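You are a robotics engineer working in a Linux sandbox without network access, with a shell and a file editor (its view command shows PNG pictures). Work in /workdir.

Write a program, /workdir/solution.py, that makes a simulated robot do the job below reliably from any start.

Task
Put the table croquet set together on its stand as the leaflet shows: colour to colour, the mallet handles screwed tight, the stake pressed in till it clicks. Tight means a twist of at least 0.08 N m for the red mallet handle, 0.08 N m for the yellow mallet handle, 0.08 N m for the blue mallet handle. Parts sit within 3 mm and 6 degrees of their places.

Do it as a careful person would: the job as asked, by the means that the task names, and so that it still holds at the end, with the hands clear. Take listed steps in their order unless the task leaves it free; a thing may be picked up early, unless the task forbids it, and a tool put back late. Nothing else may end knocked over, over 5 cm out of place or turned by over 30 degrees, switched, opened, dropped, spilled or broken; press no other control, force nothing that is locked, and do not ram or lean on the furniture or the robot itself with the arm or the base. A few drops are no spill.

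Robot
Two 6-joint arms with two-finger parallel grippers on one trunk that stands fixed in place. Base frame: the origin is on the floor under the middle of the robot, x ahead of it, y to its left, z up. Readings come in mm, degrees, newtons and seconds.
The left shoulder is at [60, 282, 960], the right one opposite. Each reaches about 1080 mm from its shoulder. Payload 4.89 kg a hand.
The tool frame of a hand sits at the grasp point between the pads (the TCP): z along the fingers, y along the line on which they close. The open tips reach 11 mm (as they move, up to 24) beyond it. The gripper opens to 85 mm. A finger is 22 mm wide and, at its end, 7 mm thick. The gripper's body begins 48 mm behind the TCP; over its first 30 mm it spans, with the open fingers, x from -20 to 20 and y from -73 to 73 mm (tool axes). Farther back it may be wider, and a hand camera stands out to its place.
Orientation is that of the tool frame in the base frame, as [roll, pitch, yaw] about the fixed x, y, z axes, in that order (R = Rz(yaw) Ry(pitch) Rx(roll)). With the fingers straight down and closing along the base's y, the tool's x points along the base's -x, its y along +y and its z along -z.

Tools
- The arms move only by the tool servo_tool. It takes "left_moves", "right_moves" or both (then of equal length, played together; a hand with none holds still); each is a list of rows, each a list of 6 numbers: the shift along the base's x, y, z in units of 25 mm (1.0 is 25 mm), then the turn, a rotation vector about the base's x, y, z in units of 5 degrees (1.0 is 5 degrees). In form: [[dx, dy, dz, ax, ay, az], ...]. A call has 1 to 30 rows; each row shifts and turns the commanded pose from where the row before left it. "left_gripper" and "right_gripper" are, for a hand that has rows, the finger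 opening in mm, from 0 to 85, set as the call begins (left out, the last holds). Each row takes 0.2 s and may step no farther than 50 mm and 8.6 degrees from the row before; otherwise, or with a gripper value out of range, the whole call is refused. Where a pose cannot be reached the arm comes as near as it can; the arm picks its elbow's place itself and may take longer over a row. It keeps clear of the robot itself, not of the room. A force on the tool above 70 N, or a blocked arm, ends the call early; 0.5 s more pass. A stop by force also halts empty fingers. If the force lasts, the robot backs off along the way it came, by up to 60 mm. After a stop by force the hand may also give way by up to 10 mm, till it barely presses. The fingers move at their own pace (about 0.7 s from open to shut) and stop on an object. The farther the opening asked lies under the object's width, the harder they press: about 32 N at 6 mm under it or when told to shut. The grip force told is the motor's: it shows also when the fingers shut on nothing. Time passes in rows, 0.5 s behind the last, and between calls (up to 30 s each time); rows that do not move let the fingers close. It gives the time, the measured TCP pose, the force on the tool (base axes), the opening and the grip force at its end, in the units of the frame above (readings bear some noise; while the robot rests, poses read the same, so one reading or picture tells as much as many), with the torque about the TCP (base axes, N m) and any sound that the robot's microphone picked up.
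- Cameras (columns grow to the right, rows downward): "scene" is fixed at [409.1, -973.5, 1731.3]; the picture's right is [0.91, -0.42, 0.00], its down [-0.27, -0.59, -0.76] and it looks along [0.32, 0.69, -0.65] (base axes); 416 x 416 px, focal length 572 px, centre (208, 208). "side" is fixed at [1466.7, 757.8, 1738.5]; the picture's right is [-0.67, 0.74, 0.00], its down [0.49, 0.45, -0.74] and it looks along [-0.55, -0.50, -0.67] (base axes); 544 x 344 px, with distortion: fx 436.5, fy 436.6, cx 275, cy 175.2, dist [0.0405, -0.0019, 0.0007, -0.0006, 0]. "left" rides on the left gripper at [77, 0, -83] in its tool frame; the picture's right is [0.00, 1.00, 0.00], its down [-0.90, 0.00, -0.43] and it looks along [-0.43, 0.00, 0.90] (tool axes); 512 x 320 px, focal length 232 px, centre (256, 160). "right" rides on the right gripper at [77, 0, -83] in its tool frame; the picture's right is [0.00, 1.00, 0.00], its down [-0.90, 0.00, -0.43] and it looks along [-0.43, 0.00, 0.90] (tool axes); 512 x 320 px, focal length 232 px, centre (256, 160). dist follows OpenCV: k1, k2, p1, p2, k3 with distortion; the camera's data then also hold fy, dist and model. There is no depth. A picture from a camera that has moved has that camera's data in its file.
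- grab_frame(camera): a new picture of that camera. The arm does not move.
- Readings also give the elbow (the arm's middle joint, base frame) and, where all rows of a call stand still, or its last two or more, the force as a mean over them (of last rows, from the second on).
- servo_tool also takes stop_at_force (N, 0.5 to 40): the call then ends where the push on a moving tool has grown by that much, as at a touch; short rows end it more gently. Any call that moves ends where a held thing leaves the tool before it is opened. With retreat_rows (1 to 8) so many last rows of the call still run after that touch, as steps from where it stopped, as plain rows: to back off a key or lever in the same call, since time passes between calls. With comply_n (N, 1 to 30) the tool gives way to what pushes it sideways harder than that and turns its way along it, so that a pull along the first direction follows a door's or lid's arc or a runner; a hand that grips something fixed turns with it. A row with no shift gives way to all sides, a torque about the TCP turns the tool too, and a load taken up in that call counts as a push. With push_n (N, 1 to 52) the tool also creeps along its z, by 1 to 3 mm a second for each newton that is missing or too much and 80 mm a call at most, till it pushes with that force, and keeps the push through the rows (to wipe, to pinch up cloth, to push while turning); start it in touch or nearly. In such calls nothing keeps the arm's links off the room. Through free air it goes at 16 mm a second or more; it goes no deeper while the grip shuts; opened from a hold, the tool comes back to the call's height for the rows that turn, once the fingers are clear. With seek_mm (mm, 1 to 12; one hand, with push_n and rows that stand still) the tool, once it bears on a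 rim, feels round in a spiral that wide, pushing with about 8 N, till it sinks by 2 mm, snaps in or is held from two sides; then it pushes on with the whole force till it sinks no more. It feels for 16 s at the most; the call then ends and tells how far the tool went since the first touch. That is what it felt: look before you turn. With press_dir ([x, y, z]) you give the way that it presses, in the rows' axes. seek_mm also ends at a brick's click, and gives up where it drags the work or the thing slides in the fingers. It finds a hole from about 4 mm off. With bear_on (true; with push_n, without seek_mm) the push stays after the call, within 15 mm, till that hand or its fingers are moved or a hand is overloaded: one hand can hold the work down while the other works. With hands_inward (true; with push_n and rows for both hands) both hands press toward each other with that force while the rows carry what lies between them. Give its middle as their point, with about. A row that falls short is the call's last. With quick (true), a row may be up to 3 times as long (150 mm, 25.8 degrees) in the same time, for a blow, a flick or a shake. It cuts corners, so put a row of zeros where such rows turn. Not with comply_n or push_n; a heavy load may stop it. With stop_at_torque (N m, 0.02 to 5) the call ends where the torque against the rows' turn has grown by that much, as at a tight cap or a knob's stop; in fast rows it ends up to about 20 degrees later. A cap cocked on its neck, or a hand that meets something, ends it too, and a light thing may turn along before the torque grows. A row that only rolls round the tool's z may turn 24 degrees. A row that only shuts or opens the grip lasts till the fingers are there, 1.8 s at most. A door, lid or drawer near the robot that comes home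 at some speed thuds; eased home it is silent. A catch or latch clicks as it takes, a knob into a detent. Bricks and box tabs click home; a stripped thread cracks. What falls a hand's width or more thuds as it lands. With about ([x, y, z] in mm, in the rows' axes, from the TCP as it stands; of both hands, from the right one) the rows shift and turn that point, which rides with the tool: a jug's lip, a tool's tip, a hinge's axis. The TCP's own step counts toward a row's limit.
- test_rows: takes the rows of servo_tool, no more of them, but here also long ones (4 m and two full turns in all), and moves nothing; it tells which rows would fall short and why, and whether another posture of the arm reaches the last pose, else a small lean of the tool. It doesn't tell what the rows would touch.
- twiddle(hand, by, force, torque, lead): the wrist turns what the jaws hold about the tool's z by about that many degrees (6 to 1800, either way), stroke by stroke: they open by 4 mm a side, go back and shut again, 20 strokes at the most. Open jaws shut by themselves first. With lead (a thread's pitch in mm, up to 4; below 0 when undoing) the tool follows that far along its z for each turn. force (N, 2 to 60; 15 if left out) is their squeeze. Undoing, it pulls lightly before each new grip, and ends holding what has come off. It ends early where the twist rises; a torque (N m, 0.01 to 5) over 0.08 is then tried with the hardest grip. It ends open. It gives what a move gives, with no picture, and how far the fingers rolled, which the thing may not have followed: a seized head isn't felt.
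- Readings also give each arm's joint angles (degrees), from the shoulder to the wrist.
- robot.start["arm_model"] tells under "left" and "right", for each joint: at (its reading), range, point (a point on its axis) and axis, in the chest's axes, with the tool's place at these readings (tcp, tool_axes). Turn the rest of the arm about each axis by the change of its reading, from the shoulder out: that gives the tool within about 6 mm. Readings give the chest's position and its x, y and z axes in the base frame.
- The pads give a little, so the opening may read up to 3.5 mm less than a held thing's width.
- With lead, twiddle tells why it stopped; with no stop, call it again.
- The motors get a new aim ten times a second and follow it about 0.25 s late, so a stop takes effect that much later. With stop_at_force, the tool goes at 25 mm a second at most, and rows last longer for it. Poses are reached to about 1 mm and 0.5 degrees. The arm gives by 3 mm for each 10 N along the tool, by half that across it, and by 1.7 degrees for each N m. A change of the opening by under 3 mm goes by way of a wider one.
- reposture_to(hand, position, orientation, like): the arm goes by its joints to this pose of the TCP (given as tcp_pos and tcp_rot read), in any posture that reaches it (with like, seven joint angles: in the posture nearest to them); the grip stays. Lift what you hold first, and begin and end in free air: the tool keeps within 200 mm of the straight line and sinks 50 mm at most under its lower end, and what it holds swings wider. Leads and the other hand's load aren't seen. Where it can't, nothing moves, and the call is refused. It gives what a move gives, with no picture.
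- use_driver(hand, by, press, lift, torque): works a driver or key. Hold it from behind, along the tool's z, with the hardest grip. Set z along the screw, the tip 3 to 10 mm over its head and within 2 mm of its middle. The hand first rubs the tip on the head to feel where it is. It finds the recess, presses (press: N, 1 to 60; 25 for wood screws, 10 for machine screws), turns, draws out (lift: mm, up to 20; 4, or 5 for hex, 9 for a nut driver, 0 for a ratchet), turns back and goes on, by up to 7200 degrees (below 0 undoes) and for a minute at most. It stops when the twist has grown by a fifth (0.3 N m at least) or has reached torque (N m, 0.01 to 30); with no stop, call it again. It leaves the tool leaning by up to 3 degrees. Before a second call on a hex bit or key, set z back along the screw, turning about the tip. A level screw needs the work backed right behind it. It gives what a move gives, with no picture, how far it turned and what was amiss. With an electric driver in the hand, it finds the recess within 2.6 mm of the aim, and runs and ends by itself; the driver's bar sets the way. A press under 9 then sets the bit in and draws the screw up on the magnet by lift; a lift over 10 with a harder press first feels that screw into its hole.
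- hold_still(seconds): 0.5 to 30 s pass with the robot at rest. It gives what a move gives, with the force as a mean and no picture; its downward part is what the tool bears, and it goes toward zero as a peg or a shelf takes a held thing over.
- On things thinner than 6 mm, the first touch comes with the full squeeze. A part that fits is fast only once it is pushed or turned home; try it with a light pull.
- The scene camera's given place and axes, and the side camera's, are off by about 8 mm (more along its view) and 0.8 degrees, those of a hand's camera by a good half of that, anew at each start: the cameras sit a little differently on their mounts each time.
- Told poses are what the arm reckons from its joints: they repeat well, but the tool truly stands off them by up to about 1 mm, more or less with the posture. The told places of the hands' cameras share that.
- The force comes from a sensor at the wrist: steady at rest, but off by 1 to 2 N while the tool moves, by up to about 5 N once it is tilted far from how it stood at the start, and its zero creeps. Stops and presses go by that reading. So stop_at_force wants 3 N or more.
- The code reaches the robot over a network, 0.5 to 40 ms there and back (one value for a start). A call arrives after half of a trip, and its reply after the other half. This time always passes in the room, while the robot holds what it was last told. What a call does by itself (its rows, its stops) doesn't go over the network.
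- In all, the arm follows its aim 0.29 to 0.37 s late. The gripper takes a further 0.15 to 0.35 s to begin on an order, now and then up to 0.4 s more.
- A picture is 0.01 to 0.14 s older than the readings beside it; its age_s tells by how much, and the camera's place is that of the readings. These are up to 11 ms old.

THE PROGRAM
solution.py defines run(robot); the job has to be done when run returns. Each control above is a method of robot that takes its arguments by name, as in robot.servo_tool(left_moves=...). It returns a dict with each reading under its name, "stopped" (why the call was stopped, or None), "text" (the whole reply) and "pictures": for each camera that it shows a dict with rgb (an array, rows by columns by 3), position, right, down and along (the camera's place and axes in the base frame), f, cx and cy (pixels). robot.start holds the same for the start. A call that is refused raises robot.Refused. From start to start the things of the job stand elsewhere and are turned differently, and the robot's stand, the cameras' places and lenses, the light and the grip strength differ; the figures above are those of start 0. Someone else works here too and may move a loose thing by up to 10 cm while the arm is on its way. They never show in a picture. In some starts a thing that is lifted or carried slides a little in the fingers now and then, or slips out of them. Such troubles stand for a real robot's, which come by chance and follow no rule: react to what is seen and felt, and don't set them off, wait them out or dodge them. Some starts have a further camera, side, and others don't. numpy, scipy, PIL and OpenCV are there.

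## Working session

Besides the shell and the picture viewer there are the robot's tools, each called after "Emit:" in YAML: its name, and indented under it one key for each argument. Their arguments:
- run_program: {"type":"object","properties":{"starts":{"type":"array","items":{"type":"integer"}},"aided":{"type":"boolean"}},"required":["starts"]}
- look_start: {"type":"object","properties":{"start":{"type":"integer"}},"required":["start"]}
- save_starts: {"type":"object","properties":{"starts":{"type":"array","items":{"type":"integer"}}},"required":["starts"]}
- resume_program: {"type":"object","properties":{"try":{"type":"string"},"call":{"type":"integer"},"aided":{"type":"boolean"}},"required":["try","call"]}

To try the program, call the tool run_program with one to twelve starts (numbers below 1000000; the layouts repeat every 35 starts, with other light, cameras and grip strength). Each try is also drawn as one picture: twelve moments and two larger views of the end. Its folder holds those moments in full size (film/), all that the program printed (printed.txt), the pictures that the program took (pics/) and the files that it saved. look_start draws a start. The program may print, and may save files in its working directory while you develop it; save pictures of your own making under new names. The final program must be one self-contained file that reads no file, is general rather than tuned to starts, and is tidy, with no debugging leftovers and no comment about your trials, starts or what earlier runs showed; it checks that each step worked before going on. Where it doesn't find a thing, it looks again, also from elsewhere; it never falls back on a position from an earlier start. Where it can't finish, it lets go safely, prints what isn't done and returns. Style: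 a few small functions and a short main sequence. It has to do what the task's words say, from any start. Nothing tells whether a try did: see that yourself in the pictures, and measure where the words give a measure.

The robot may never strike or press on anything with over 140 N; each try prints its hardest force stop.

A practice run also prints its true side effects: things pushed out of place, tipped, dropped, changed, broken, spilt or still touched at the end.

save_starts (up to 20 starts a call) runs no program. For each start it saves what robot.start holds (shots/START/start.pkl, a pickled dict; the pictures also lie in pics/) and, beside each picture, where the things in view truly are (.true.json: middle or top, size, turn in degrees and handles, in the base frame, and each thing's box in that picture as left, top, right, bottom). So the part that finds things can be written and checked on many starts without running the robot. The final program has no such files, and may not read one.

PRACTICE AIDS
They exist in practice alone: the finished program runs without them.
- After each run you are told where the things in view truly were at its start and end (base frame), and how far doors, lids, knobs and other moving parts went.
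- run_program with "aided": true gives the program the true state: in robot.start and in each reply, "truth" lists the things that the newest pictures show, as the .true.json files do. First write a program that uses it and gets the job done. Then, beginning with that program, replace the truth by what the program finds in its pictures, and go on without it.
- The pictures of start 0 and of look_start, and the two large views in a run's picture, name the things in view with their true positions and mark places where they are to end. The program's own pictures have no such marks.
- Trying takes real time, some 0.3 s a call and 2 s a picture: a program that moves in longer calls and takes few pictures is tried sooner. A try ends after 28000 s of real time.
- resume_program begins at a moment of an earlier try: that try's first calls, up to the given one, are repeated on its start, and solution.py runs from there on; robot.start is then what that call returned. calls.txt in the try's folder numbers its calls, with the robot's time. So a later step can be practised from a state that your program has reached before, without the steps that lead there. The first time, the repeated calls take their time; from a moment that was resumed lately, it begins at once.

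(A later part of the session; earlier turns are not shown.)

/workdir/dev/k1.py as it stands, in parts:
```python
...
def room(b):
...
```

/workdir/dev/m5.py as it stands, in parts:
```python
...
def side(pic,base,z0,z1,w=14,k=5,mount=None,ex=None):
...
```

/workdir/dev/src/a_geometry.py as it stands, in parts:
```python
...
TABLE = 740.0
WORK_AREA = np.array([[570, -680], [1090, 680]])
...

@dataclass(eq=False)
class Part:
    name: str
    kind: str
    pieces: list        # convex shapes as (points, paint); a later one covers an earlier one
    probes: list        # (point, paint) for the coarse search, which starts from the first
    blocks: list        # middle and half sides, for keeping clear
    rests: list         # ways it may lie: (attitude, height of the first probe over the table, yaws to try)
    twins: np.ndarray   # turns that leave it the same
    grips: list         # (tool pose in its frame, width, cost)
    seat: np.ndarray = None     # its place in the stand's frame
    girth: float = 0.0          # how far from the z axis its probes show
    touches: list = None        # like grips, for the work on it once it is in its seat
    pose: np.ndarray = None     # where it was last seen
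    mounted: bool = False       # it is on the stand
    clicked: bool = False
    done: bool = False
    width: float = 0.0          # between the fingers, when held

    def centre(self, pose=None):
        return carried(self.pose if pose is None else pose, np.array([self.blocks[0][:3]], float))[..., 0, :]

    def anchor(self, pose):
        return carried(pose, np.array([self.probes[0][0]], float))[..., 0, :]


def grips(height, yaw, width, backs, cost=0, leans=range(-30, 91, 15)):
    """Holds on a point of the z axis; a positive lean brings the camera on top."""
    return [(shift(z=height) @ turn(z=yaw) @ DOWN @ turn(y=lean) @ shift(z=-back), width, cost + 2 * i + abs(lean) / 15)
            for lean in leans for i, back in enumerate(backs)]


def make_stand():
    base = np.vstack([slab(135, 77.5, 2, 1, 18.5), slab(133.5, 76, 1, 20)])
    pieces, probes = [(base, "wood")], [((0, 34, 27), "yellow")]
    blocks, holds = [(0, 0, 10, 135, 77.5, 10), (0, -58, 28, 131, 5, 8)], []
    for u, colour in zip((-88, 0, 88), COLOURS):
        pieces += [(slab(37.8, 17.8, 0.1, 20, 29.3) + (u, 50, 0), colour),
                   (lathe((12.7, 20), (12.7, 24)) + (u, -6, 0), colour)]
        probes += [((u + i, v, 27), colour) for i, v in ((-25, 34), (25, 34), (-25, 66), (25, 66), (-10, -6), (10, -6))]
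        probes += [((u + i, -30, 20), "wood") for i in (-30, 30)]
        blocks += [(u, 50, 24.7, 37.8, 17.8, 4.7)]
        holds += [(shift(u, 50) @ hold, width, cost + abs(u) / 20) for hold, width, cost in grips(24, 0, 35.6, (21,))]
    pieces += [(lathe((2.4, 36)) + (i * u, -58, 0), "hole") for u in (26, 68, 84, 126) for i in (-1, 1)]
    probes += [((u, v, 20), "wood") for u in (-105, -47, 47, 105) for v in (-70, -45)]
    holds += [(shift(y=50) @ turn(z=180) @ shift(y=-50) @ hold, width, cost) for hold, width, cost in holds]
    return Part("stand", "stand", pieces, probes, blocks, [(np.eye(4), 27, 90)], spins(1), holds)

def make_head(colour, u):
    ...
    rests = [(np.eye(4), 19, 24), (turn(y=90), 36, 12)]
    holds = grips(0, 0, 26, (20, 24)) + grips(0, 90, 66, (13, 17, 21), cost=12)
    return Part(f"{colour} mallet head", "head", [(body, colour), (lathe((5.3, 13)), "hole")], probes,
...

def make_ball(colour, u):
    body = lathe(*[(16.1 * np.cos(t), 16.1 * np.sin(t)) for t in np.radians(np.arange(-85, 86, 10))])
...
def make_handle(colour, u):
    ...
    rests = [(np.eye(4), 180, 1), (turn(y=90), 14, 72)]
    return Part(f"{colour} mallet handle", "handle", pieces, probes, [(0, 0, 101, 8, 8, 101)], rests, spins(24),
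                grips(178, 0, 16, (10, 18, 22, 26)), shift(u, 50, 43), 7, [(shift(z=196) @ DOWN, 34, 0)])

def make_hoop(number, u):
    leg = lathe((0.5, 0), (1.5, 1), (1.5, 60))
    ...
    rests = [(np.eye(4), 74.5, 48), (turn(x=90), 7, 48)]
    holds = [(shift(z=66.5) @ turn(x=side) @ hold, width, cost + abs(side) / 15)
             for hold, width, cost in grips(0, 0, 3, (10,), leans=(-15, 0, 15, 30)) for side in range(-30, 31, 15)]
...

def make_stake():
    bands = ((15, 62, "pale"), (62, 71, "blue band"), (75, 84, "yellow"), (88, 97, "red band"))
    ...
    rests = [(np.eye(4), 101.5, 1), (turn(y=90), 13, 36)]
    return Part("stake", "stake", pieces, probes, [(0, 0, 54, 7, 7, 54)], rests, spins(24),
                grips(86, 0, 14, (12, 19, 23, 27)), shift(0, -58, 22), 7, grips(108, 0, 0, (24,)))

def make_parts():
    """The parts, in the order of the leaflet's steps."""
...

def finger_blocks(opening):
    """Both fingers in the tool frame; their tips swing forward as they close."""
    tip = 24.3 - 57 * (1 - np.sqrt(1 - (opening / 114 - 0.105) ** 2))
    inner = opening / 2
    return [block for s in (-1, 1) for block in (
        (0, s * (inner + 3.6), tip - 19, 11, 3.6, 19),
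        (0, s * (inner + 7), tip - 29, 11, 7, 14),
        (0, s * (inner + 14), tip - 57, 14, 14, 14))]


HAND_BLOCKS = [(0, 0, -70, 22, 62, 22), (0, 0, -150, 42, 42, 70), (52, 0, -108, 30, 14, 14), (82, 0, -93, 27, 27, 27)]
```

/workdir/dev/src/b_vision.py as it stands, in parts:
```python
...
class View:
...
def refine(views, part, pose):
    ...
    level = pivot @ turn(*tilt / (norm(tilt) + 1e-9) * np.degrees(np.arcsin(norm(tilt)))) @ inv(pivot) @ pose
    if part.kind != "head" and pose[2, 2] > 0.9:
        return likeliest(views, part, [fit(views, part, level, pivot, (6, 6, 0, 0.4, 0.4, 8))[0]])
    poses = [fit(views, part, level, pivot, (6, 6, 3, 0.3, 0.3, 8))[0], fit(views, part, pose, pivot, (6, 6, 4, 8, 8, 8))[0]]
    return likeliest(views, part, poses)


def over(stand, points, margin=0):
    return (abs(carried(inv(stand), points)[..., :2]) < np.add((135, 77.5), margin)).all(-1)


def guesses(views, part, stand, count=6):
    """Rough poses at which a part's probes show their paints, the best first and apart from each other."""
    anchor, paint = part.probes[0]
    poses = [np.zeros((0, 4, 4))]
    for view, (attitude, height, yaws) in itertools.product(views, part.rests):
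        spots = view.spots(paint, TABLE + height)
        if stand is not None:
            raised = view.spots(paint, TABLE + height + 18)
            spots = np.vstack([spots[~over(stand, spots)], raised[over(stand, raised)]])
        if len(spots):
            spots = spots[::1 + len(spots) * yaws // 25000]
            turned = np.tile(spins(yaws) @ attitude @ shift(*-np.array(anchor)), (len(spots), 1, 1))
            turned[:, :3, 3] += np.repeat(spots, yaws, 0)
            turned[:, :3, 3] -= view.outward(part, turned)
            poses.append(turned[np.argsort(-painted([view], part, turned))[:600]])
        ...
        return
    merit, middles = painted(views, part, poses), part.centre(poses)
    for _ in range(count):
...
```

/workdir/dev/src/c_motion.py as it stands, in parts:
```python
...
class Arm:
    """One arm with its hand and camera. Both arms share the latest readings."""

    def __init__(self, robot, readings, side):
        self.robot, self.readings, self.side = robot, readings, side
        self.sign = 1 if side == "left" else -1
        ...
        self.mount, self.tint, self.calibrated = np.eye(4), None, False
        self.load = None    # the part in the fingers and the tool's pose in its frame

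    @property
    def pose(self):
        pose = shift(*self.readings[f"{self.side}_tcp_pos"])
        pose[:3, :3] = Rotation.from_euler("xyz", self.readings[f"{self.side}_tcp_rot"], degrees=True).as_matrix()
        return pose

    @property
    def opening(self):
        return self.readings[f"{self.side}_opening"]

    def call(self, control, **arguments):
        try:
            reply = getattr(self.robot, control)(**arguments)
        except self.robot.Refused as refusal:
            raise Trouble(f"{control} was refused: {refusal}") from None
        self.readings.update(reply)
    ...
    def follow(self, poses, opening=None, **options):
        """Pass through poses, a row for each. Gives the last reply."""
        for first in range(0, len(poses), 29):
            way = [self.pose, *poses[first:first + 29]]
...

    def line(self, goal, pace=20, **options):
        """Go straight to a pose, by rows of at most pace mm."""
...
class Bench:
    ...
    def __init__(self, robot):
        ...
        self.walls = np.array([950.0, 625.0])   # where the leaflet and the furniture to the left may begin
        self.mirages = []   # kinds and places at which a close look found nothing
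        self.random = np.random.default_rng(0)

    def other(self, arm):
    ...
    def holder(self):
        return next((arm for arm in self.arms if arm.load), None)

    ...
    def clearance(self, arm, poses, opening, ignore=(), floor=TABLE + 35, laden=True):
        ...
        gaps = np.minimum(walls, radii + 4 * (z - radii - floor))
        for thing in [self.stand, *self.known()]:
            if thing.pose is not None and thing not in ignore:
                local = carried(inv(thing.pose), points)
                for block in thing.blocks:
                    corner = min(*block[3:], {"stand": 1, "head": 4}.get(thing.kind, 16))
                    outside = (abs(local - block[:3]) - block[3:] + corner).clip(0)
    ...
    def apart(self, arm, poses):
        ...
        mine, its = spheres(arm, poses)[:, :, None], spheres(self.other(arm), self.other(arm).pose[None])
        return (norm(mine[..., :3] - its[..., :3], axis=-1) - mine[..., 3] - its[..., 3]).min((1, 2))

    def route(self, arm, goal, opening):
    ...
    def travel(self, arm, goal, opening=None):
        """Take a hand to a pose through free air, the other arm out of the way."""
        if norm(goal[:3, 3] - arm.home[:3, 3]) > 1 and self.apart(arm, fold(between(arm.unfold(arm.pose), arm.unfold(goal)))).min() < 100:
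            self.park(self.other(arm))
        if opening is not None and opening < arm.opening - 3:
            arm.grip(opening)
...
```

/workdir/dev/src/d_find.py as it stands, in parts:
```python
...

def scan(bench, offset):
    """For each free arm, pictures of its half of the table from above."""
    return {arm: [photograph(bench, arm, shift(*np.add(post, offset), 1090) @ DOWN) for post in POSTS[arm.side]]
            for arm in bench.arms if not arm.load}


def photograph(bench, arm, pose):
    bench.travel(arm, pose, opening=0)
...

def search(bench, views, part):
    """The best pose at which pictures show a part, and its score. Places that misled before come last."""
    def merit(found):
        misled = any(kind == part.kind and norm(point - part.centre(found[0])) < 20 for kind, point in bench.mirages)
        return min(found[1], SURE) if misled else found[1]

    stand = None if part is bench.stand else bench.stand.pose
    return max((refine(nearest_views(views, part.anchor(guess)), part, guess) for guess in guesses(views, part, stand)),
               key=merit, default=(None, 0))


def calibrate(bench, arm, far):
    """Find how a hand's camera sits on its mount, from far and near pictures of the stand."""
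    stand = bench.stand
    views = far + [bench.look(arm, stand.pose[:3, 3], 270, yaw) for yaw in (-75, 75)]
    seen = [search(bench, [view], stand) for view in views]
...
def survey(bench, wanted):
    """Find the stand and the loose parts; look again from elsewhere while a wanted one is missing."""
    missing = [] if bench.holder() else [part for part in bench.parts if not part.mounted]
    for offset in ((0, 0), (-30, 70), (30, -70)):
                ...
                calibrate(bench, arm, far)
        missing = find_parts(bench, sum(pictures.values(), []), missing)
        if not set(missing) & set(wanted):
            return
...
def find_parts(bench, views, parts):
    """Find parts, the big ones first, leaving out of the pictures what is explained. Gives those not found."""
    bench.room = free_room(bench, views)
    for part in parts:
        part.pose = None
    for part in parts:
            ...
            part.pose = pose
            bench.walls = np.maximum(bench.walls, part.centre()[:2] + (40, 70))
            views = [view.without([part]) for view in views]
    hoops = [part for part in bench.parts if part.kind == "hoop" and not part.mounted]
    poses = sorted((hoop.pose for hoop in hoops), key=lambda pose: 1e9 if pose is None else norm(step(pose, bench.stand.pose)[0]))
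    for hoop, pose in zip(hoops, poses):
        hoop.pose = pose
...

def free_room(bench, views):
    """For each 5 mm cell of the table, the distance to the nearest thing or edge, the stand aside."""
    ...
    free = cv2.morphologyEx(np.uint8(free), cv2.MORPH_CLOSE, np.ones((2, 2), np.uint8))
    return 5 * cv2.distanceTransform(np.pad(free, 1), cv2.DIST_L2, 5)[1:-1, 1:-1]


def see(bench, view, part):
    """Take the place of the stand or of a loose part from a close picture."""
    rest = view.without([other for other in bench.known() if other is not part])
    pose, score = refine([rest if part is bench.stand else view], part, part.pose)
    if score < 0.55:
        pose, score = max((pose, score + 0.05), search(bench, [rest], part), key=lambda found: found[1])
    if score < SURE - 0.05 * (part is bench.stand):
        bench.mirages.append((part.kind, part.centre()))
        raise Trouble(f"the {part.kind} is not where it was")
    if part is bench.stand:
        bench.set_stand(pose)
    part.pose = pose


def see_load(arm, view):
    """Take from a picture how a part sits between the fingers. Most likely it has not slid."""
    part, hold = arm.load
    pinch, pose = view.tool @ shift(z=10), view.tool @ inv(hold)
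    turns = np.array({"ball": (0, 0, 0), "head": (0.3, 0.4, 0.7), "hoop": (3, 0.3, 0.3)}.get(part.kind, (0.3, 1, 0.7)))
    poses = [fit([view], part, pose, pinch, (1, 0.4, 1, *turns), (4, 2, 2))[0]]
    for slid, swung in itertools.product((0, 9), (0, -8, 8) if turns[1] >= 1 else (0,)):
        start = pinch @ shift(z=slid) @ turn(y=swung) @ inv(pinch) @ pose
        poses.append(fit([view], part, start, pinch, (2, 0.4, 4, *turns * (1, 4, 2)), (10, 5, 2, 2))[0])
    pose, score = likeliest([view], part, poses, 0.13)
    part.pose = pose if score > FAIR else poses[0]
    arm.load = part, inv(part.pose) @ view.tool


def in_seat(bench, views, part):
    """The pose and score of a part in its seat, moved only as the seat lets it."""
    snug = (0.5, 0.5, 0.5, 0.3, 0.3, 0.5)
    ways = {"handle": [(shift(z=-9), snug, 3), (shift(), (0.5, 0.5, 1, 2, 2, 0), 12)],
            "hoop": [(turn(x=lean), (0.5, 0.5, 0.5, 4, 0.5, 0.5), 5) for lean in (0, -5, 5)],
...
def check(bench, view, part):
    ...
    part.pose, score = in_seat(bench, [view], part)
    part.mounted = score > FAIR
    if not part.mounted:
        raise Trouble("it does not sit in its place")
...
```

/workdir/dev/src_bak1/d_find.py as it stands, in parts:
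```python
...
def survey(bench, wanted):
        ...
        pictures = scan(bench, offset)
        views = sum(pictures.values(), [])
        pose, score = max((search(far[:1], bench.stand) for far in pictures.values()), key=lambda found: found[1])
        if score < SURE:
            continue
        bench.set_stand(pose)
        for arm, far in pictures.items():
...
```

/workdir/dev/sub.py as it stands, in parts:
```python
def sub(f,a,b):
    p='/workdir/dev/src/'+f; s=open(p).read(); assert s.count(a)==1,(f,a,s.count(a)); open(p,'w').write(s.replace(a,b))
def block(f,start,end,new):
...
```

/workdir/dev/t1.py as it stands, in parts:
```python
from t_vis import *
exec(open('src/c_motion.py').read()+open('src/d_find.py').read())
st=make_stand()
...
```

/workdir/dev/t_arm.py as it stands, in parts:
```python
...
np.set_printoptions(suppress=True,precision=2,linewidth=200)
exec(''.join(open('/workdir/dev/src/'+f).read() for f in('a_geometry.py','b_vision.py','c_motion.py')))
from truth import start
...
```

View /tmp/a.png

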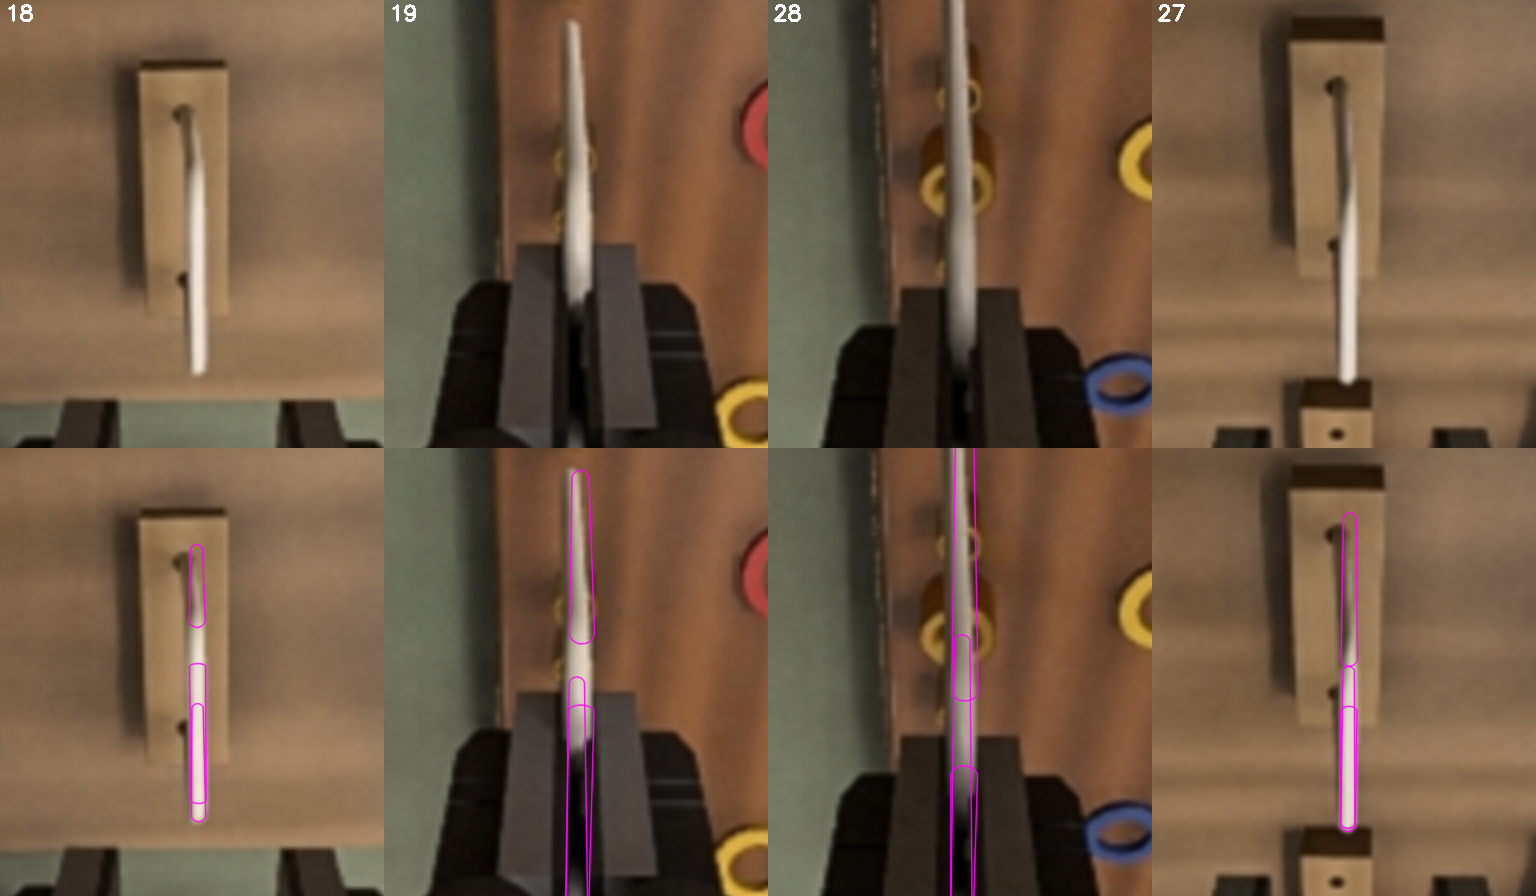

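```bash
cd /workdir/dev; python3 - <<'E'
from sub import *
G='a_geometry.py'
block(G,'@dataclass(eq=False)','def make_stand():','''@dataclass(eq=False)
class Part:
    name: str
    kind: str
    pieces: list        # convex shapes as (points, paint); a later one covers an earlier one
    probes: list        # (point, paint) for the coarse search, which starts from the first
    blocks: list        # middle and half sides, for keeping clear
    rests: list         # ways it may lie: (attitude, height of the first probe over the table, yaws to try)
    twins: np.ndarray   # turns that leave it the same
    grips: list         # holds with which it can be put in place: (tool pose in its frame, width, cost)
    seat: np.ndarray = None     # its place in the stand's frame
    catches: list = ()          # holds for taking it up when it has fallen over, to hand it on
    touches: list = ()          # holds for the work on it once it is in its seat
    girth: float = 0.0          # how far from the z axis its probes show
    pose: np.ndarray = None     # where it was last seen
    mounted: bool = False       # it is on the stand
    clicked: bool = False
    done: bool = False
    failures: int = 0

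    def centre(self, pose=None):
        return carried(self.pose if pose is None else pose, np.array([self.blocks[0][:3]], float))[..., 0, :]

    def anchor(self, pose):
        return carried(pose, np.array([self.probes[0][0]], float))[..., 0, :]


def upright(pose):
    return pose[..., 2, 2] > 0.75


def grips(point, yaw, width, backs, leans=range(-30, 61, 15), cost=0):
    """Holds on a point of a part, from its top or leaning; a positive lean brings the camera on top."""
    return [(shift(*point) @ turn(z=yaw) @ DOWN @ turn(y=lean) @ shift(z=-back), width, cost + 2 * i + abs(lean) / 15)
            for lean in leans for i, back in enumerate(backs)]


ACROSS = (-105, -90, -75, 75, 90, 105)


''')
sub(G,'''        holds += [(shift(u, 50) @ hold, width, cost + abs(u) / 20) for hold, width, cost in grips(24, 0, 35.6, (21,))]
''','''        holds += grips((u, 50, 24), 0, 35.6, (21,), cost=abs(u) / 20) + grips((u, 50, 24), 180, 35.6, (21,), cost=abs(u) / 20)
''')
sub(G,'''    holds += [(shift(y=50) @ turn(z=180) @ shift(y=-50) @ hold, width, cost) for hold, width, cost in holds]
''','')
block(G,'    holds = grips(0, 0, 26, (20, 24))','def make_ball','''    holds = grips((0, 0, 0), 0, 26, (20, 24)) + grips((0, 0, 0), 90, 66, (13, 17, 21), cost=12)
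    catches = grips((0, 0, 0), 90, 66, (13, 17), (0, *ACROSS, 150, 180, -150))
    catches += [(turn(x=roll) @ turn(y=90) @ hold, width, cost)
                for roll in range(0, 360, 90) for hold, width, cost in grips((0, 0, 19), 0, 26, (24,), (-20, 0, 20), 8)]
    return Part(f"{colour} mallet head", "head", [(body, colour), (lathe((5.3, 13)), "hole")], probes,
                [(0, 0, 0, 33, 13, 13)], rests, spins(2), holds, shift(u, 50, 33), catches)


''')
block(G,'''    return Part(f"{colour} mallet handle"''','def make_hoop','''    catches = [hold for z in (110, 70) for hold in grips((0, 0, z), 0, 12, (12, 18, 21), ACROSS, (110 - z) / 10)]
    return Part(f"{colour} mallet handle", "handle", pieces, probes, [(0, 0, 101, 8, 8, 101)], rests, spins(24),
                grips((0, 0, 178), 0, 16, (10, 18, 22, 26)), shift(u, 50, 43), catches, grips((0, 0, 178), 0, 34, (18,), (0,)), 7)


''')
block(G,'    holds = [(shift(z=66.5) @ turn(x=side)','def make_stake','''    catches = grips((21, 0, 22), 90, 3, (14, 22.5), ACROSS) + grips((-21, 0, 22), 90, 3, (14, 22.5), ACROSS)
    catches += grips((21, 0, 22), 0, 3, (14,), (-90,)) + grips((21, 0, 22), 180, 3, (14,), (90,))
    leans = range(-30, 46, 15)      # only in the hoop's plane: pads that lie askew to the wire twist it in its holes
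    return Part(f"hoop {number}", "hoop", pieces, probes, [(0, 0, 34, 22.5, 1.5, 34)], rests, spins(2),
                grips((0, 0, 66.5), 0, 3, (10, 17), leans), shift(u, -58, 20), catches, grips((0, 0, 66.5), 0, 24, (17.5,)))


''')
block(G,'''    return Part("stake", "stake"''','def make_parts','''    catches = [hold for z in (45, 20) for hold in grips((0, 0, z), 0, 14, (12, 19, 22), ACROSS, (45 - z) / 10)]
    return Part("stake", "stake", pieces, probes, [(0, 0, 54, 7, 7, 54)], rests, spins(24),
                grips((0, 0, 86), 0, 14, (12, 19, 23, 27)), shift(0, -58, 22), catches, grips((0, 0, 108), 0, 0, (24,)), 7)


''')
block(G,'def finger_blocks','HAND_BLOCKS','''def finger_blocks(opening):
    """Both fingers in the tool frame; their tips swing forward as they close."""
    tip = 24.3 - 57 * (1 - np.sqrt(1 - (opening / 114 - 0.105) ** 2))
    inner = opening / 2
    return [block for s in (-1, 1) for block in (
        (0, s * (inner + 3.6), tip - 19, 11, 3.6, 19),
        (0, s * (inner + 7), tip - 29, 11, 7, 14),
        (0, s * (inner + 14), tip - 57, 14, 14, 14))]


''')

V='b_vision.py'
block(V,'    if part.kind != "head" and pose[2, 2] > 0.9:','def over(','''    if part.kind != "head" and pose[2, 2] > 0.9:
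        return likeliest(views, part, [fit(views, part, level, pivot, (6, 6, 0, 0.4, 0.4, 8))[0]])
    tries = [(pose, 0.3), (pose, 8)] + [(level, 0.3)] * int(norm(tilt) > 0.02)
    return likeliest(views, part, [fit(views, part, start, pivot, (6, 6, 3, sway, sway, 8))[0] for start, sway in tries])


def shows_hole(view, pose):
    """Whether a mallet head has its hole on the face that a pose has it on."""
    return sample(view.paint["hole"], view.project(carried(pose, lathe((3, 13))))).mean() > 0.4


def leg_tip(view, pose):
    """How far the nearer tip of a hoop, seen edge on, lies from where a pose has it. Wire is greyer than the wood behind."""
    near = np.sign((inv(pose) @ view.camera)[0, 3])
    offsets = np.array(list(itertools.product(np.arange(-8, 8.1, 0.25), np.arange(-4, 4.1, 0.25), [0])))
    along = np.arange(-4.75, 5, 0.5)
    points = np.array([(near * (22.3 + x), y, 0) for y in (-3, 0, 3) for x in along])
    light = np.log(sample(view.rgb, view.project(carried(pose, offsets[:, None] + points))) + 4)
    grey = (light[..., 2] - light[..., 0]).reshape(len(offsets), 3, -1)
    ridge = grey[:, 1] - grey[:, ::2].mean(1)
    return offsets[(ridge @ -np.sign(along)).argmax()]


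''')
sub(V,'''def guesses(views, part, stand, count=6):
    """Rough poses at which a part's probes show their paints, the best first and apart from each other."""''','''def guesses(views, part, stand, doubt, count=6):
    """Rough poses at which a part's probes show their paints, the best and least doubtful first, apart from each other."""''')
block(V,'    merit, middles = painted(views, part, poses)',None,'''    share, middles = painted(views, part, poses), part.centre(poses)
    merit = (share > 0.45) * (1 + share - 0.5 * doubt(poses))
    for _ in range(count):
        best = merit.argmax()
        if merit[best] == 0:
            return
        yield poses[best]
        merit[norm(middles - middles[best], axis=1) < 14] = 0
''')

M='c_motion.py'
sub(M,'''    """One arm with its hand and camera. Both arms share the latest readings."""
''','''    """One arm with its hand and camera. Both arms share the latest readings."""

    kind = "hand"
''')
sub(M,'''        self.load = None    # the part in the fingers and the tool's pose in its frame
''','''        self.load = None    # the part in the fingers and the tool's pose in its frame
        self.width = 0.0    # of what the fingers last closed on
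''')
sub(M,'''    def call(self, control''','''    @property
    def weight(self):
        return -self.readings[f"{self.side}_force"][2]

    @property
    def blocks(self):
        return finger_blocks(self.opening) + HAND_BLOCKS

    def holds(self):
        """Whether the load is still between the fingers."""
        if self.opening < 0.5 * self.width:
            self.load = None
        return self.load is not None

    def call(self, control''')
block(M,'        for first in range(0, len(poses), 29):','    def line(','''        for first in range(0, len(poses), 28):
            way = [self.pose, *poses[first:first + 28]]
            steps = [step(a, b) for a, b in zip(way, way[1:])]
            reply = self.rows([np.r_[d / 25, w / 5] for d, w in steps] + [np.zeros(6)] * 2, opening, **options)
            opening = None
            if self.load and not self.holds():
                raise Trouble("it slipped out of the fingers")
            if reply["stopped"]:
                break
        return reply

''')
sub(M,'''        self.mirages = []''','''        self.rack = None    # where the handles stood at first
        self.mirages = []''')
sub(M,'''        self.random = np.random.default_rng(0)
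''','''        self.rolls = itertools.cycle((90, 180, -90, 180))       # lead to each face of a mallet head in turn
        self.random = np.random.default_rng(0)
''')
sub(M,'if arm.load), None)','if arm.holds()), None)')
sub(M,'''        for thing in [self.stand, *self.known()]:
''','''        for thing in [self.stand, *self.known(), *(other for other in self.arms if other.load and other is not arm)]:
''')
sub(M,'{"stand": 1, "head": 4}.get','{"stand": 1, "hand": 3, "head": 4}.get')
sub(M,'''        return (norm(mine[..., :3] - its[..., :3], axis=-1) - mine[..., 3] - its[..., 3]).min((1, 2))
''','''        gaps = norm(mine[..., :3] - its[..., :3], axis=-1) - mine[..., 3] - its[..., 3]
        if self.other(arm).load:
            gaps[:, :2, :2] = np.inf    # the hands meet, and clearance has their true shapes
        return gaps.min((1, 2))
''')
sub(M,'''        """Take a hand to a pose through free air, the other arm out of the way."""
        if norm(goal[:3, 3] - arm.home[:3, 3]) > 1 and self.apart(arm, fold(between(arm.unfold(arm.pose), arm.unfold(goal)))).min() < 100:
            self.park(self.other(arm))
''','''        """Take a hand to a pose through free air, the other arm out of the way unless it holds something out."""
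        crowded = self.apart(arm, fold(between(arm.unfold(arm.pose), arm.unfold(goal)))).min() < 100
        if crowded and goal is not arm.home and not self.other(arm).load:
            self.park(self.other(arm))
''')

F='d_find.py'
block(F,'def scan(','def photograph','''def scan(bench, offset):
    """For each arm, pictures of its half of the table from above."""
    return {arm: [photograph(bench, arm, shift(*np.add(post, offset), 1090) @ DOWN) for post in POSTS[arm.side]]
            for arm in bench.arms}


''')
block(F,'def search(','def calibrate','''def search(bench, views, part):
    """The best pose at which pictures show a part, and its score."""
    def doubt(poses):
        """Fallen over, standing far from the rack, and at a place that misled before."""
        middles, odd = part.centre(poses), ~upright(poses)
        if part.kind in ("hoop", "stake") and bench.rack is not None:
            odd = odd | (norm(middles - bench.rack, axis=-1) > 290)
        return 0.2 * odd + 0.4 * np.any([norm(middles - point, axis=-1) < 20 for kind, point in bench.mirages if kind == part.kind], 0)

    stand = None if part is bench.stand else bench.stand.pose
    return max((refine(nearest_views(views, part.anchor(guess)), part, guess) for guess in guesses(views, part, stand, doubt)),
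               key=lambda found: (found[1] > SURE, found[1] - doubt(found[0])), default=(None, 0))


''')
sub(F,'missing = [] if bench.holder() else [part for part in bench.parts if not part.mounted]','missing = [part for part in bench.parts if not part.mounted]')
sub(F,'''        missing = find_parts(bench, sum(pictures.values(), []), missing)
''','''        views = sum(pictures.values(), [])
        missing = find_parts(bench, views, missing)
        bench.room = free_room(bench, views)
        review(bench, views)
''')
sub(F,'''    bench.room = free_room(bench, views)
    for part in parts:
        part.pose = None''','''    for part in parts:
        part.pose = None''')
sub(F,'''            bench.walls = np.maximum(bench.walls, part.centre()[:2] + (40, 70))
            views = [view.without([part]) for view in views]
''','''            views = [view.without([part]) for view in views]
            if bench.rack is None and part.kind == "handle":
                bench.rack = part.centre()
''')
sub(F,'''def free_room(''','''def review(bench, views):
    """Put balls and hoops back on the list that no longer show in their seats."""
    for part in bench.parts:
        if part.done and part.kind in ("ball", "hoop"):
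            part.done = in_seat(bench, nearest_views(views, part.centre()), part)[1] > 0.2


def free_room(''')
sub(F,'''    return 5 * cv2.distanceTransform''','''    for part in bench.known():
        if part.kind == "ball" and not part.mounted:    # the table shows under a ball
            free[norm(grid[..., :2] - part.centre()[:2], axis=-1) < 16] = 0
    return 5 * cv2.distanceTransform''')
block(F,'def see(bench','def see_load','''def see(bench, view, part):
    """Take the place of the stand or of a loose part from a close picture. It may have been moved a little way."""
    rest = view.without([other for other in bench.known() if other is not part])
    pose, score = refine([rest if part is bench.stand else view], part, part.pose)
    if score < 0.55:
        found, better = search(bench, [rest], part)
        if better > score + 0.05 and norm(part.centre(found) - part.centre()) < 140:
            pose, score = found, better
    if score < FAIR + 0.05:
        bench.mirages.append((part.kind, part.centre()))
        raise Trouble(f"the {part.kind} is not where it was")
    if part is bench.stand:
        bench.set_stand(pose)
    else:
        part.pose = pose
        bench.walls = np.maximum(bench.walls, part.centre()[:2] + (40, 70))


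def see_offer(bench, view, part):
    """Take the place of a part that the other hand holds out from a close picture."""
    part.pose = fit([view], part, part.pose, shift(*part.centre()), (2, 2, 2, 0.4, 0.4, 0.4), (7, 4, 2))[0]


''')
block(F,'def see_load','def in_seat','''def see_load(arm, view):
    """Take from a picture how a part sits between the fingers. Most likely it has not slid."""
    part, hold = arm.load
    pinch, pose = view.tool @ shift(z=10), view.tool @ inv(hold)
    if part.kind == "hoop":
        part.pose = pose @ shift(*leg_tip(view, pose))
    else:
        turns = np.array({"ball": (0, 0, 0), "head": (0.3, 0.4, 0.7)}.get(part.kind, (0.3, 1, 0.7)))
        poses = [fit([view], part, pose, pinch, (1, 0.4, 1, *turns), (4, 2, 2))[0]]
        for slid, swung in itertools.product((0, 9), (0, -8, 8) if turns[1] >= 1 else (0,)):
            start = pinch @ shift(z=slid) @ turn(y=swung) @ inv(pinch) @ pose
            poses.append(fit([view], part, start, pinch, (2, 0.4, 4, *turns * (1, 4, 2)), (10, 5, 2, 2))[0])
        pose, score = likeliest([view], part, poses, 0.13)
        part.pose = pose if score > FAIR else poses[0]
    arm.load = part, inv(part.pose) @ view.tool


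''')
sub(F,'part.mounted = score > FAIR\n','part.mounted = score > FAIR and (part.kind != "head" or shows_hole(view, part.pose))\n')
E
cat > src/e_job.py <<'E'


# ------------------------------------------------------------------ taking and placing

LIFT, BACK = 45, 70
PLAY = {"hoop": 18, "stand": 12}    # how much wider than a part the fingers let go, where that is not 8
SINK = {"head": (1.5, 7, 8), "ball": (1, 4, 5), "handle": (-2, 2.5, 4), "hoop": (2, 11, 8), "stake": (-4, 9, 20)}
# over a part's seat: the height to lower it to, the height from which it is in, and the force to stop at


def best_tool(bench, arm, part, pose, hold, opening, ignore=()):
    """The cheapest way to have a hold on a part at a pose, as cost and twin."""
    tools = pose @ part.twins @ hold
    stages = np.stack([tools, tools @ shift(z=-BACK / 2), tools @ shift(z=-BACK), shift(z=LIFT) @ tools], 1)
    if bench.holder() not in (None, arm, *ignore):      # out of the other hand, it is not lifted
        stages[:, 3] = tools
    strain = arm.strain(stages.reshape(-1, 4, 4)).reshape(-1, 4).max(1)
    cost = 8 * strain + angle(tools[:, :3, 2], -UP) / 7 + angle(-tools[:, :3, 0], arm.wrist(tools)[3]) / 40
    cost[strain >= 1] = np.inf
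    floor = TABLE + 20 if part is bench.stand else min(carried(pose, points)[:, 2].min() for points, _ in part.pieces)
    usable = np.isfinite(cost)
    if usable.any():
        gap = bench.clearance(arm, stages[usable].reshape(-1, 4, 4), opening, [part, *ignore], np.clip(floor, TABLE, TABLE + 20), False)
        gap = gap.reshape(-1, 4).min(1)
        cost[usable] += np.where(gap > 0, 1.5 * (10 - gap).clip(0), np.inf)
    return cost.min(), part.twins[cost.argmin()]


def placing(bench, arm, part, goal, hold, width):
    """The cheapest way to put a part at a goal with a hold, as cost and twin. What stands on the stand goes along with it."""
    riders = [other for other in bench.parts if other.mounted and part is bench.stand]
    return best_tool(bench, arm, part, goal, hold, width + PLAY.get(part.kind, 8), [bench.other(arm), *riders])


def choices(bench, part, goal):
    """The ways to take a part next, as (cost, arm, hold, width): best such as lead to its goal, else catches."""
    giver = bench.holder()
    arms = [arm for arm in bench.arms if arm is not giver]
    ways = [(cost + placing(bench, arm, part, goal, hold, width)[0], arm, hold, width)
            for arm in arms for hold, width, cost in part.grips if giver or upright(part.pose)]
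    ways = [way for way in ways if np.isfinite(way[0])]
    if not (giver and ways):
        ways += [(cost + 100, arm, hold, width) for arm in arms for hold, width, cost in part.catches]
    return sorted(ways, key=lambda way: way[0])


def plan(bench, part, ways):
    """The arm, the hold, the width and the finger opening with which a part is best taken, or None."""
    best = np.inf, None
    for (cost, arm, hold, width), play in itertools.product(ways, (18, 8)):
        cost += (18 - play) / 2 + norm(part.centre() - arm.base) / 50
        if cost < best[0]:
            taking, twin = best_tool(bench, arm, part, part.pose, hold, width + play)
            best = min(best, (cost + taking, (arm, twin @ hold, width, width + play)), key=lambda option: option[0])
    return best[1]


def hold_out(bench, giver, ways):
    """Hold a part out, leaning toward the other hand, so that this can take it in one of some ways."""
    part, hold = giver.load
    taker = bench.other(giver)
    points = bench.random.uniform((650, -250, 880, 10, -45, 0), (780, 250, 1080, 80, 15, 360), (3000, 6))
    tools = fold(points * (1, 1, 1, -giver.sign, 1, 1))
    holds = np.array([twin @ way[2] for way in ways[:12] for twin in part.twins[::1 + len(part.twins) // 12]])
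    takes = (tools[:, None] @ inv(hold) @ holds).reshape(-1, 4, 4)
    hard = taker.strain(takes) + angle(takes[:, :3, 2], np.array([0.3, -0.6 * taker.sign, -0.74])) / 60
    cost = 2 * giver.strain(tools) + hard.reshape(len(tools), -1).min(1) + (points[:, 2] + abs(points[:, 1])) / 500
    best = np.argsort(cost)[:300]
    clear = np.minimum(bench.clearance(giver, tools[best], giver.opening) - 30, 1 - giver.strain(tools[best])) > 0
    for tool in tools[best[clear][:20]]:
        part.pose = tool @ inv(hold)
        if plan(bench, part, ways[:12], ):
            bench.travel(giver, tool)
            part.pose = giver.pose @ inv(hold)
            return
    raise Trouble("it cannot be handed over")


def approach(bench, part, goal):
    """Bring a suitable hand in front of a part, and see that the part lies as was thought. Gives the plan."""
    giver = bench.holder()
    for attempt in range(6):
        ways = choices(bench, part, goal)
        if giver and (attempt == 0 or not plan(bench, part, ways)):
            hold_out(bench, giver, ways)
        chosen = plan(bench, part, ways)
        if chosen:
            arm, hold, _, opening = chosen
            bench.travel(arm, part.pose @ hold @ shift(z=-BACK), opening)
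            study(bench, arm.view(), part)
            if max(map(norm, step(arm.pose @ shift(z=BACK), part.pose @ hold))) < 9 + 3 * attempt:
                return chosen
        elif not giver:
            if attempt > 1:
                break
            study(bench, bench.look(bench.nearest_arm(part.centre()), part.centre(), 200, 60 * attempt), part)
    raise Trouble("no way was found to take it")


def study(bench, view, part):
    """Take from a close picture how a part lies. A head that shows no hole has it on another face."""
    giver = bench.holder()
    if giver:
        part.pose = fit([view], part, part.pose, shift(*part.centre()), (2, 2, 2, 0.4, 0.4, 0.4), (7, 4, 2))[0]
    else:
        see(bench, view, part)
    sight = view.camera[:3, 3] - part.centre()
    if part.kind == "head" and part.pose[:3, 2] @ sight > 0.6 * norm(sight) and not shows_hole(view, part.pose):
        part.pose = part.pose @ turn(x=next(bench.rolls))
    if giver:
        giver.load = part, inv(part.pose) @ giver.pose


def grasp(bench, part, goal):
    """Close the fingers on a part. Gives the arm, its hold, and the weight that it felt with the hand empty."""
    for _ in range(2):
        arm, hold, width, opening = approach(bench, part, goal)
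        tool = part.pose @ hold
        arm.line(tool @ shift(z=-40))
        tare = arm.weight
        flat = part.kind == "hoop" and not upright(part.pose) and not bench.holder()    # the tips go down till they touch
        if not arm.line(tool @ shift(z=5 * flat), stop_at_force=6)["stopped"] or norm(step(arm.pose, tool)[0]) < 4:
            arm.grip(0)
            if max(width - 5, 1) < arm.opening < width + 3:
                arm.width = width
                return arm, inv(part.pose) @ arm.pose, tare
        withdraw(arm, opening)
    raise Trouble("the fingers did not close on it")


def withdraw(arm, opening):
    """Let go and draw the hand straight back."""
    arm.load = None
    arm.grip(opening)
    arm.line(arm.pose @ shift(z=-BACK))


def take(bench, part):
    """Take a part out of the other hand, or lift it from where it lies, making sure that nothing comes along."""
    giver = bench.holder()
    arm, hold, tare = grasp(bench, part, bench.seat(part))
    arm.load, tool = (part, hold), arm.pose
    if giver:
        withdraw(giver, giver.width + 18)
        return bench.park(giver)
    arm.line(shift(z=28) @ tool, pace=10)
    if arm.weight - tare > 2.7:
        arm.line(tool, pace=5, stop_at_force=8)
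        withdraw(arm, arm.width + 8)
        raise Trouble("it is stuck")
    arm.line(shift(z=LIFT) @ tool)


def pick(bench, part):
    """Get a part into a hand that can put it in its seat. Gives the arm."""
    for _ in range(4):
        arm = bench.holder()
        if arm and arm.load[1][2, 2] < -0.4:
            cost, twin = placing(bench, arm, part, bench.seat(part), arm.load[1], arm.width)
            if np.isfinite(cost):
                arm.load = part, twin @ arm.load[1]
                return arm
        take(bench, part)
    raise Trouble("its place cannot be reached")


def line_up(bench, arm, part):
    """Bring a held part over its seat, looking at both. Gives the tool's pose at the seat."""
    for attempt in range(6):
        above = shift(z=LIFT) @ bench.seat(part) @ arm.load[1]
        off = max(map(norm, step(arm.pose, above)))
        if attempt and off < 3:
            return shift(z=-LIFT) @ above
        if off > 25:
            bench.travel(arm, above)
        else:
            arm.line(above)
        view = arm.view()
        see_load(arm, view)
        see(bench, view, bench.stand)
    raise Trouble("it could not be lined up with its place")


def place(bench, arm, part):
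    """Lower a held part into its seat and let go. Where it stands on the rim, try a little to each side."""
    height, entered, force = SINK[part.kind]
    for aside in ((0, 0), (1.8, 0), (-1.8, 0), (0, 1.8), (0, -1.8)):
        tool = line_up(bench, arm, part)
        tool[:3, 3] += bench.stand.pose[:3, :2] @ aside
        arm.settle(shift(z=22) @ tool)
        part.clicked = "snap" in arm.line(shift(z=height) @ tool, pace=4, stop_at_force=force)["text"]
        if arm.pose[2, 3] - tool[2, 3] < entered:
            part.pose, part.mounted = bench.seat(part), True
            return withdraw(arm, arm.width + PLAY.get(part.kind, 8))
        arm.line(shift(z=22) @ tool)
    raise Trouble("it did not go in")


def put_down(bench, arm):
    """Lower what a hand holds onto a free spot of the table, and let go."""
    part, hold = arm.load
    depth = max(24, *(carried(inv(hold), points)[:, 2].max() for points, _ in part.pieces))
    spots = table_grid(5).reshape(-1, 3)
    tools = np.tile(DOWN, (len(spots), 1, 1))
    tools[:, :3, 3] = spots + (depth + 60) * UP
    merit = bench.room.ravel().clip(max=110) * ~over(bench.stand.pose, spots, 70) - abs(spots[:, 1]) / 20 - 100 * arm.strain(tools)
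    bench.travel(arm, tools[merit.argmax()])
    arm.line(shift(z=-68) @ arm.pose, stop_at_force=4)
    withdraw(arm, arm.width + 18)
    part.pose = None


# ------------------------------------------------------------------ the stand

def overreach(bench, part, stands):
    """For poses of the stand, how hard it is to get at a part's seat: 0 is easy, 1 or more can hardly be done."""
    def easiest(arms, grips):
        twins = spins(min(len(part.twins), 8))
        holds = np.array([twin @ hold for hold, _, cost in grips if cost <= 2 for twin in twins])
        if part.kind in ("hoop", "stake"):      # the camera and the wrist have to stay away from the handles
            holds = holds[carried(holds, np.array([[82, 0, -93.0], [0, 0, -150]]))[..., 1].max(1) < 60]
        tools = (stands[:, None] @ shift(z=LIFT) @ part.seat @ holds).reshape(-1, 4, 4)
        return np.min([(arm.strain(tools) + angle(tools[:, :3, 2], -UP) / 60).reshape(len(stands), -1) for arm in arms], (0, 2))

    hard = easiest([bench.nearest_arm(part.centre())], part.grips)
    return np.maximum(hard, easiest(bench.arms, part.touches)) if part.touches else hard


def best_slide(bench, parts):
    """Poses along a free way over the table that brings some parts' seats into easier reach; none if there is no such way."""
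    moves = np.array(list(itertools.product(range(-180, 41, 15), range(-180, 181, 15), range(-63, 64, 9))), float)
    ways = np.array([[shift(*move[:2] * share) @ bench.stand.pose @ turn(z=move[2] * share) for share in (0.25, 0.5, 0.75, 1)]
                     for move in moves])
    rim = np.array([(u, v, 0) for u in np.linspace(-135, 135, 19) for v in np.linspace(-77, 77, 11)])
    free = (sample(bench.room, (carried(ways, rim)[..., 1::-1] - WORK_AREA[0, ::-1]) / 5) > 7).all((1, 2))
    ends = np.array([bench.stand.pose, *ways[free, -1]])
    hard = {part: overreach(bench, part, ends).clip(0.4) for part in bench.known() if not part.mounted}
    cost = 200 * np.max([hard[part] for part in parts if part in hard], 0) + 60 * np.max(list(hard.values()), 0)
    best = np.argmin(cost + np.r_[-15, abs(moves[free]) @ (0.1, 0.1, 0.25)])
    return ways[free][best - 1] if best else []


def bring_stand_near(bench, part):
    """Slide the stand over the table while seats are beyond reach; for the last time before the handles go in."""
    for _ in range(3):
        parts = [other for other in bench.known() if not other.mounted and part.kind in (other.kind, "handle")]
        if max(overreach(bench, other, bench.stand.pose[None])[0] for other in parts) < 0.8:
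            return
        survey(bench, [part])
        way = best_slide(bench, parts)
        if not len(way):
            return
        arm, hold, _ = grasp(bench, bench.stand, way[-1])
        for pose in way:
            if arm.line(pose @ hold, pace=6, stop_at_force=25)["stopped"]:
                break
        bench.set_stand(arm.pose @ inv(hold))
        withdraw(arm, arm.width + PLAY["stand"])
        see(bench, arm.view(), bench.stand)


# ------------------------------------------------------------------ finishing

def confirm(bench, part):
    """Make sure that a part is in its seat, from where the hand is if that is near. Gives its pose in the seat's frame."""
    point = part.centre(bench.seat(part))
    near = [arm for arm in bench.arms if norm(arm.pose[:3, 3] - point) < 130]
    return check(bench, near[0].view() if near else bench.look(bench.nearest_arm(point), point, 200), part)


def hover(bench, part):
    """Bring a hand over a part on the stand, to work on it. Gives the arm and its pose in the seat's frame."""
    options = []
    for arm, (hold, opening, cost) in itertools.product(bench.arms, part.touches):
        effort, twin = best_tool(bench, arm, part, bench.seat(part), hold, opening)
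        options.append((effort + cost + 5 * (norm(arm.pose[:3, 3] - part.centre()) > 250), arm, twin @ hold, opening))
    cost, arm, hold, opening = min(options, key=lambda option: option[0])
    if not np.isfinite(cost):
        raise Trouble("no hand can get at it")
    bench.travel(arm, bench.seat(part) @ hold @ shift(z=-BACK), opening)
    return arm, hold


def screw_tight(bench, part):
    """Turn a handle home till the twist has risen well over what is asked."""
    arm, hold = hover(bench, part)
    height = check(bench, arm.view(), part)[2, 3]
    arm.line(shift(z=height) @ bench.seat(part) @ hold, stop_at_force=6)
    for _ in range(4):
        stopped = arm.call("twiddle", hand=arm.side, by=720, force=20, lead=3, torque=0.13)["stopped"] or ""
        if stopped:
            break
    withdraw(arm, 34)
    twist = re.search(r"([\d.]+) N m", stopped)
    tight = float(twist[1]) >= 0.1 if twist else "torque asked" in stopped
    if check(bench, arm.view(), part)[2, 3] > -4.5 or not tight:
        raise Trouble(f"it is not screwed home ({stopped})")


def straighten(bench, part):
    """Nudge the top of a leaning hoop just past upright, where it stays."""
    arm, hold = hover(bench, part)
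    push, before = 12.8, 0
    for _ in range(7):
        lean = np.degrees(check(bench, arm.view(), part)[1, 2])
        if abs(lean) < 3:
            return
        push += 0.9 * np.sign(lean * before)
        seat, before = bench.seat(part), lean
        arm.line(seat @ hold, stop_at_force=4)
        arm.line(seat @ shift(y=-push * np.sign(lean)) @ hold, pace=2)
        arm.line(seat @ hold, pace=3)
        arm.line(seat @ hold @ shift(z=-BACK))
    raise Trouble("it still leans")


def press_home(bench, part):
    """Press on the stake's top with closed fingers, unless it has clicked already."""
    if not part.clicked:
        arm, hold = hover(bench, part)
        check(bench, arm.view(), part)
        seat = bench.seat(part)
        part.clicked = "snap" in arm.line(shift(z=-12) @ seat @ hold, pace=4, stop_at_force=25)["text"]
        arm.line(seat @ hold @ shift(z=-BACK))
    if confirm(bench, part)[2, 3] > 2 and not part.clicked:
        raise Trouble("it did not click")


FINISH = {"head": confirm, "ball": confirm, "handle": screw_tight, "hoop": straighten, "stake": press_home}


# ------------------------------------------------------------------ the job

PATIENCE = 6    # failures after which a part is given up


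def install(bench, part):
    """Bring one part from wherever it is to its finished state."""
    if part.pose is None:
        survey(bench, [part] if bench.room is not None else bench.parts)
    if not part.mounted:
        if part.kind in ("head", "ball", "handle") and not bench.holder():
            bring_stand_near(bench, part)
        place(bench, pick(bench, part), part)
    FINISH[part.kind](bench, part)
    part.done = True


def recover(bench, part):
    """After a failure, take a fresh look. A part that is still held gets one more try before it is put down."""
    arm = bench.holder()
    if arm and part.failures % 2:
        return see(bench, bench.look(arm, bench.stand.centre(), 330), bench.stand)
    if arm:
        put_down(bench, arm)
    survey(bench, [part])


def attempt(step, name, *arguments):
    """Do a step and tell whether it worked."""
    try:
        step(*arguments)
    except Trouble as trouble:
        print(f"{name}: {trouble}")
        return False
    return True


def next_part(bench):
    """The first part of the leaflet that is still to do and not given up. A handle needs its head."""
    places = [tuple(part.seat[:2, 3]) for part in bench.parts]
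    return next((part for part, spot in zip(bench.parts, places) if not part.done and part.failures < PATIENCE
                 and (part.kind != "handle" or bench.parts[places.index(spot)].done)), None)


def inspect(bench):
    """Look at the stand from two sides, and put each part that seems amiss back on the list."""
    middle = bench.stand.pose[:3, 3] + 60 * UP
    views = [bench.look(bench.nearest_arm(middle), middle, 300, yaw) for yaw in (-75, 75)]
    see(bench, views[0], bench.stand)
    for part in bench.parts:
        if part.done and part.kind != "head":       # a handle that stands right tells of its head
            pose, score = in_seat(bench, views, part)
            part.done = score > SURE and angle(pose[:3, 2], UP) < 3.5


def assemble(bench):
    while part := bench.holder().load[0] if bench.holder() else next_part(bench):
        if not attempt(install, part.name, bench, part):
            part.failures += 1
            attempt(recover, part.name, bench, part)
        if part.failures >= PATIENCE and bench.holder():
            withdraw(bench.holder(), 85)


def run(robot):
    bench = Bench(robot)
    assemble(bench)
    for _ in range(2):
        if any(part.done for part in bench.parts) and attempt(inspect, "inspection", bench) and not next_part(bench):
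            break
        assemble(bench)
    for arm in bench.arms:
        attempt(bench.park, f"{arm.side} arm", arm)
    missing = [part.name for part in bench.parts if not part.done]
    print("Not done: " + ", ".join(missing) if missing else "The set is together.")
E
python3 - <<'E'
import sys; sys.path.insert(0,'/workdir/dev')
from sub import *
block('d_find.py','def see_offer','def see_load','')
sub('e_job.py','ways[:12], ):','ways[:12]):')
E
python3 build.py; cat > hole.py <<'E'
from t5 import *
import os
yes=[];no=[];tips=[]
for run in sorted(os.path.basename(os.path.dirname(f)) for f in glob.glob('/workdir/runs/02[2-3]*/log.pkl')):
    L=load(run); V=L['views']
    for i in range(len(V)-1):
        if V[i]['load'] or V[i]['tool'][2,3]>900: continue
        for n,q in V[i+1]['poses'].items():
            if 'head' in n and q is not None and norm((V[i]['tool']@shift(z=90))[:3,3]-q[:3,3])<25:
                v=getview(L,i); f=lambda q:sample(v.paint["hole"], v.project(carried(q, lathe((3, 13))))).mean()
                yes.append((round(float(f(q)),2),run[4:],i)); no.append((round(float(max(f(q@shift(x=s)) for s in(-13,13))),2),run[4:],i))
print(len(yes),sorted(yes)[:8]); print(sorted(no)[-8:])
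L=load('025_start114')
for i in (19,28):
    v=getview(L,i); n,h=L['views'][i]['load']; pose=v.tool@inv(h); d=leg_tip(v,pose); print(d, terr(PARTS[n],pose,L['views'][i]['truth'])[0]@pose[:3,:3])
E
python3 hole.py
```

```text
1353 lines
97 [(0.0, 'start118', 24), (0.44, 'start128', 36), (0.49, 'start105', 80), (0.82, 'start119', 36), (0.92, 'start105', 113), (0.97, 'start108', 18), (0.97, 'start116', 30), (0.98, 'start108', 13)]
[(0.01, 'start154', 39), (0.03, 'start154', 19), (0.03, 'start154', 29), (0.03, 'start154', 49), (0.04, 'start154', 59), (0.16, 'start105', 80), (0.19, 'start118', 24), (0.71, 'start105', 113)]
[-5.  -0.5  0. ] [-1.2 -0.  -0.3]
[-8. -3.  0.] [ 0.5 -0.1 -0.3]
```

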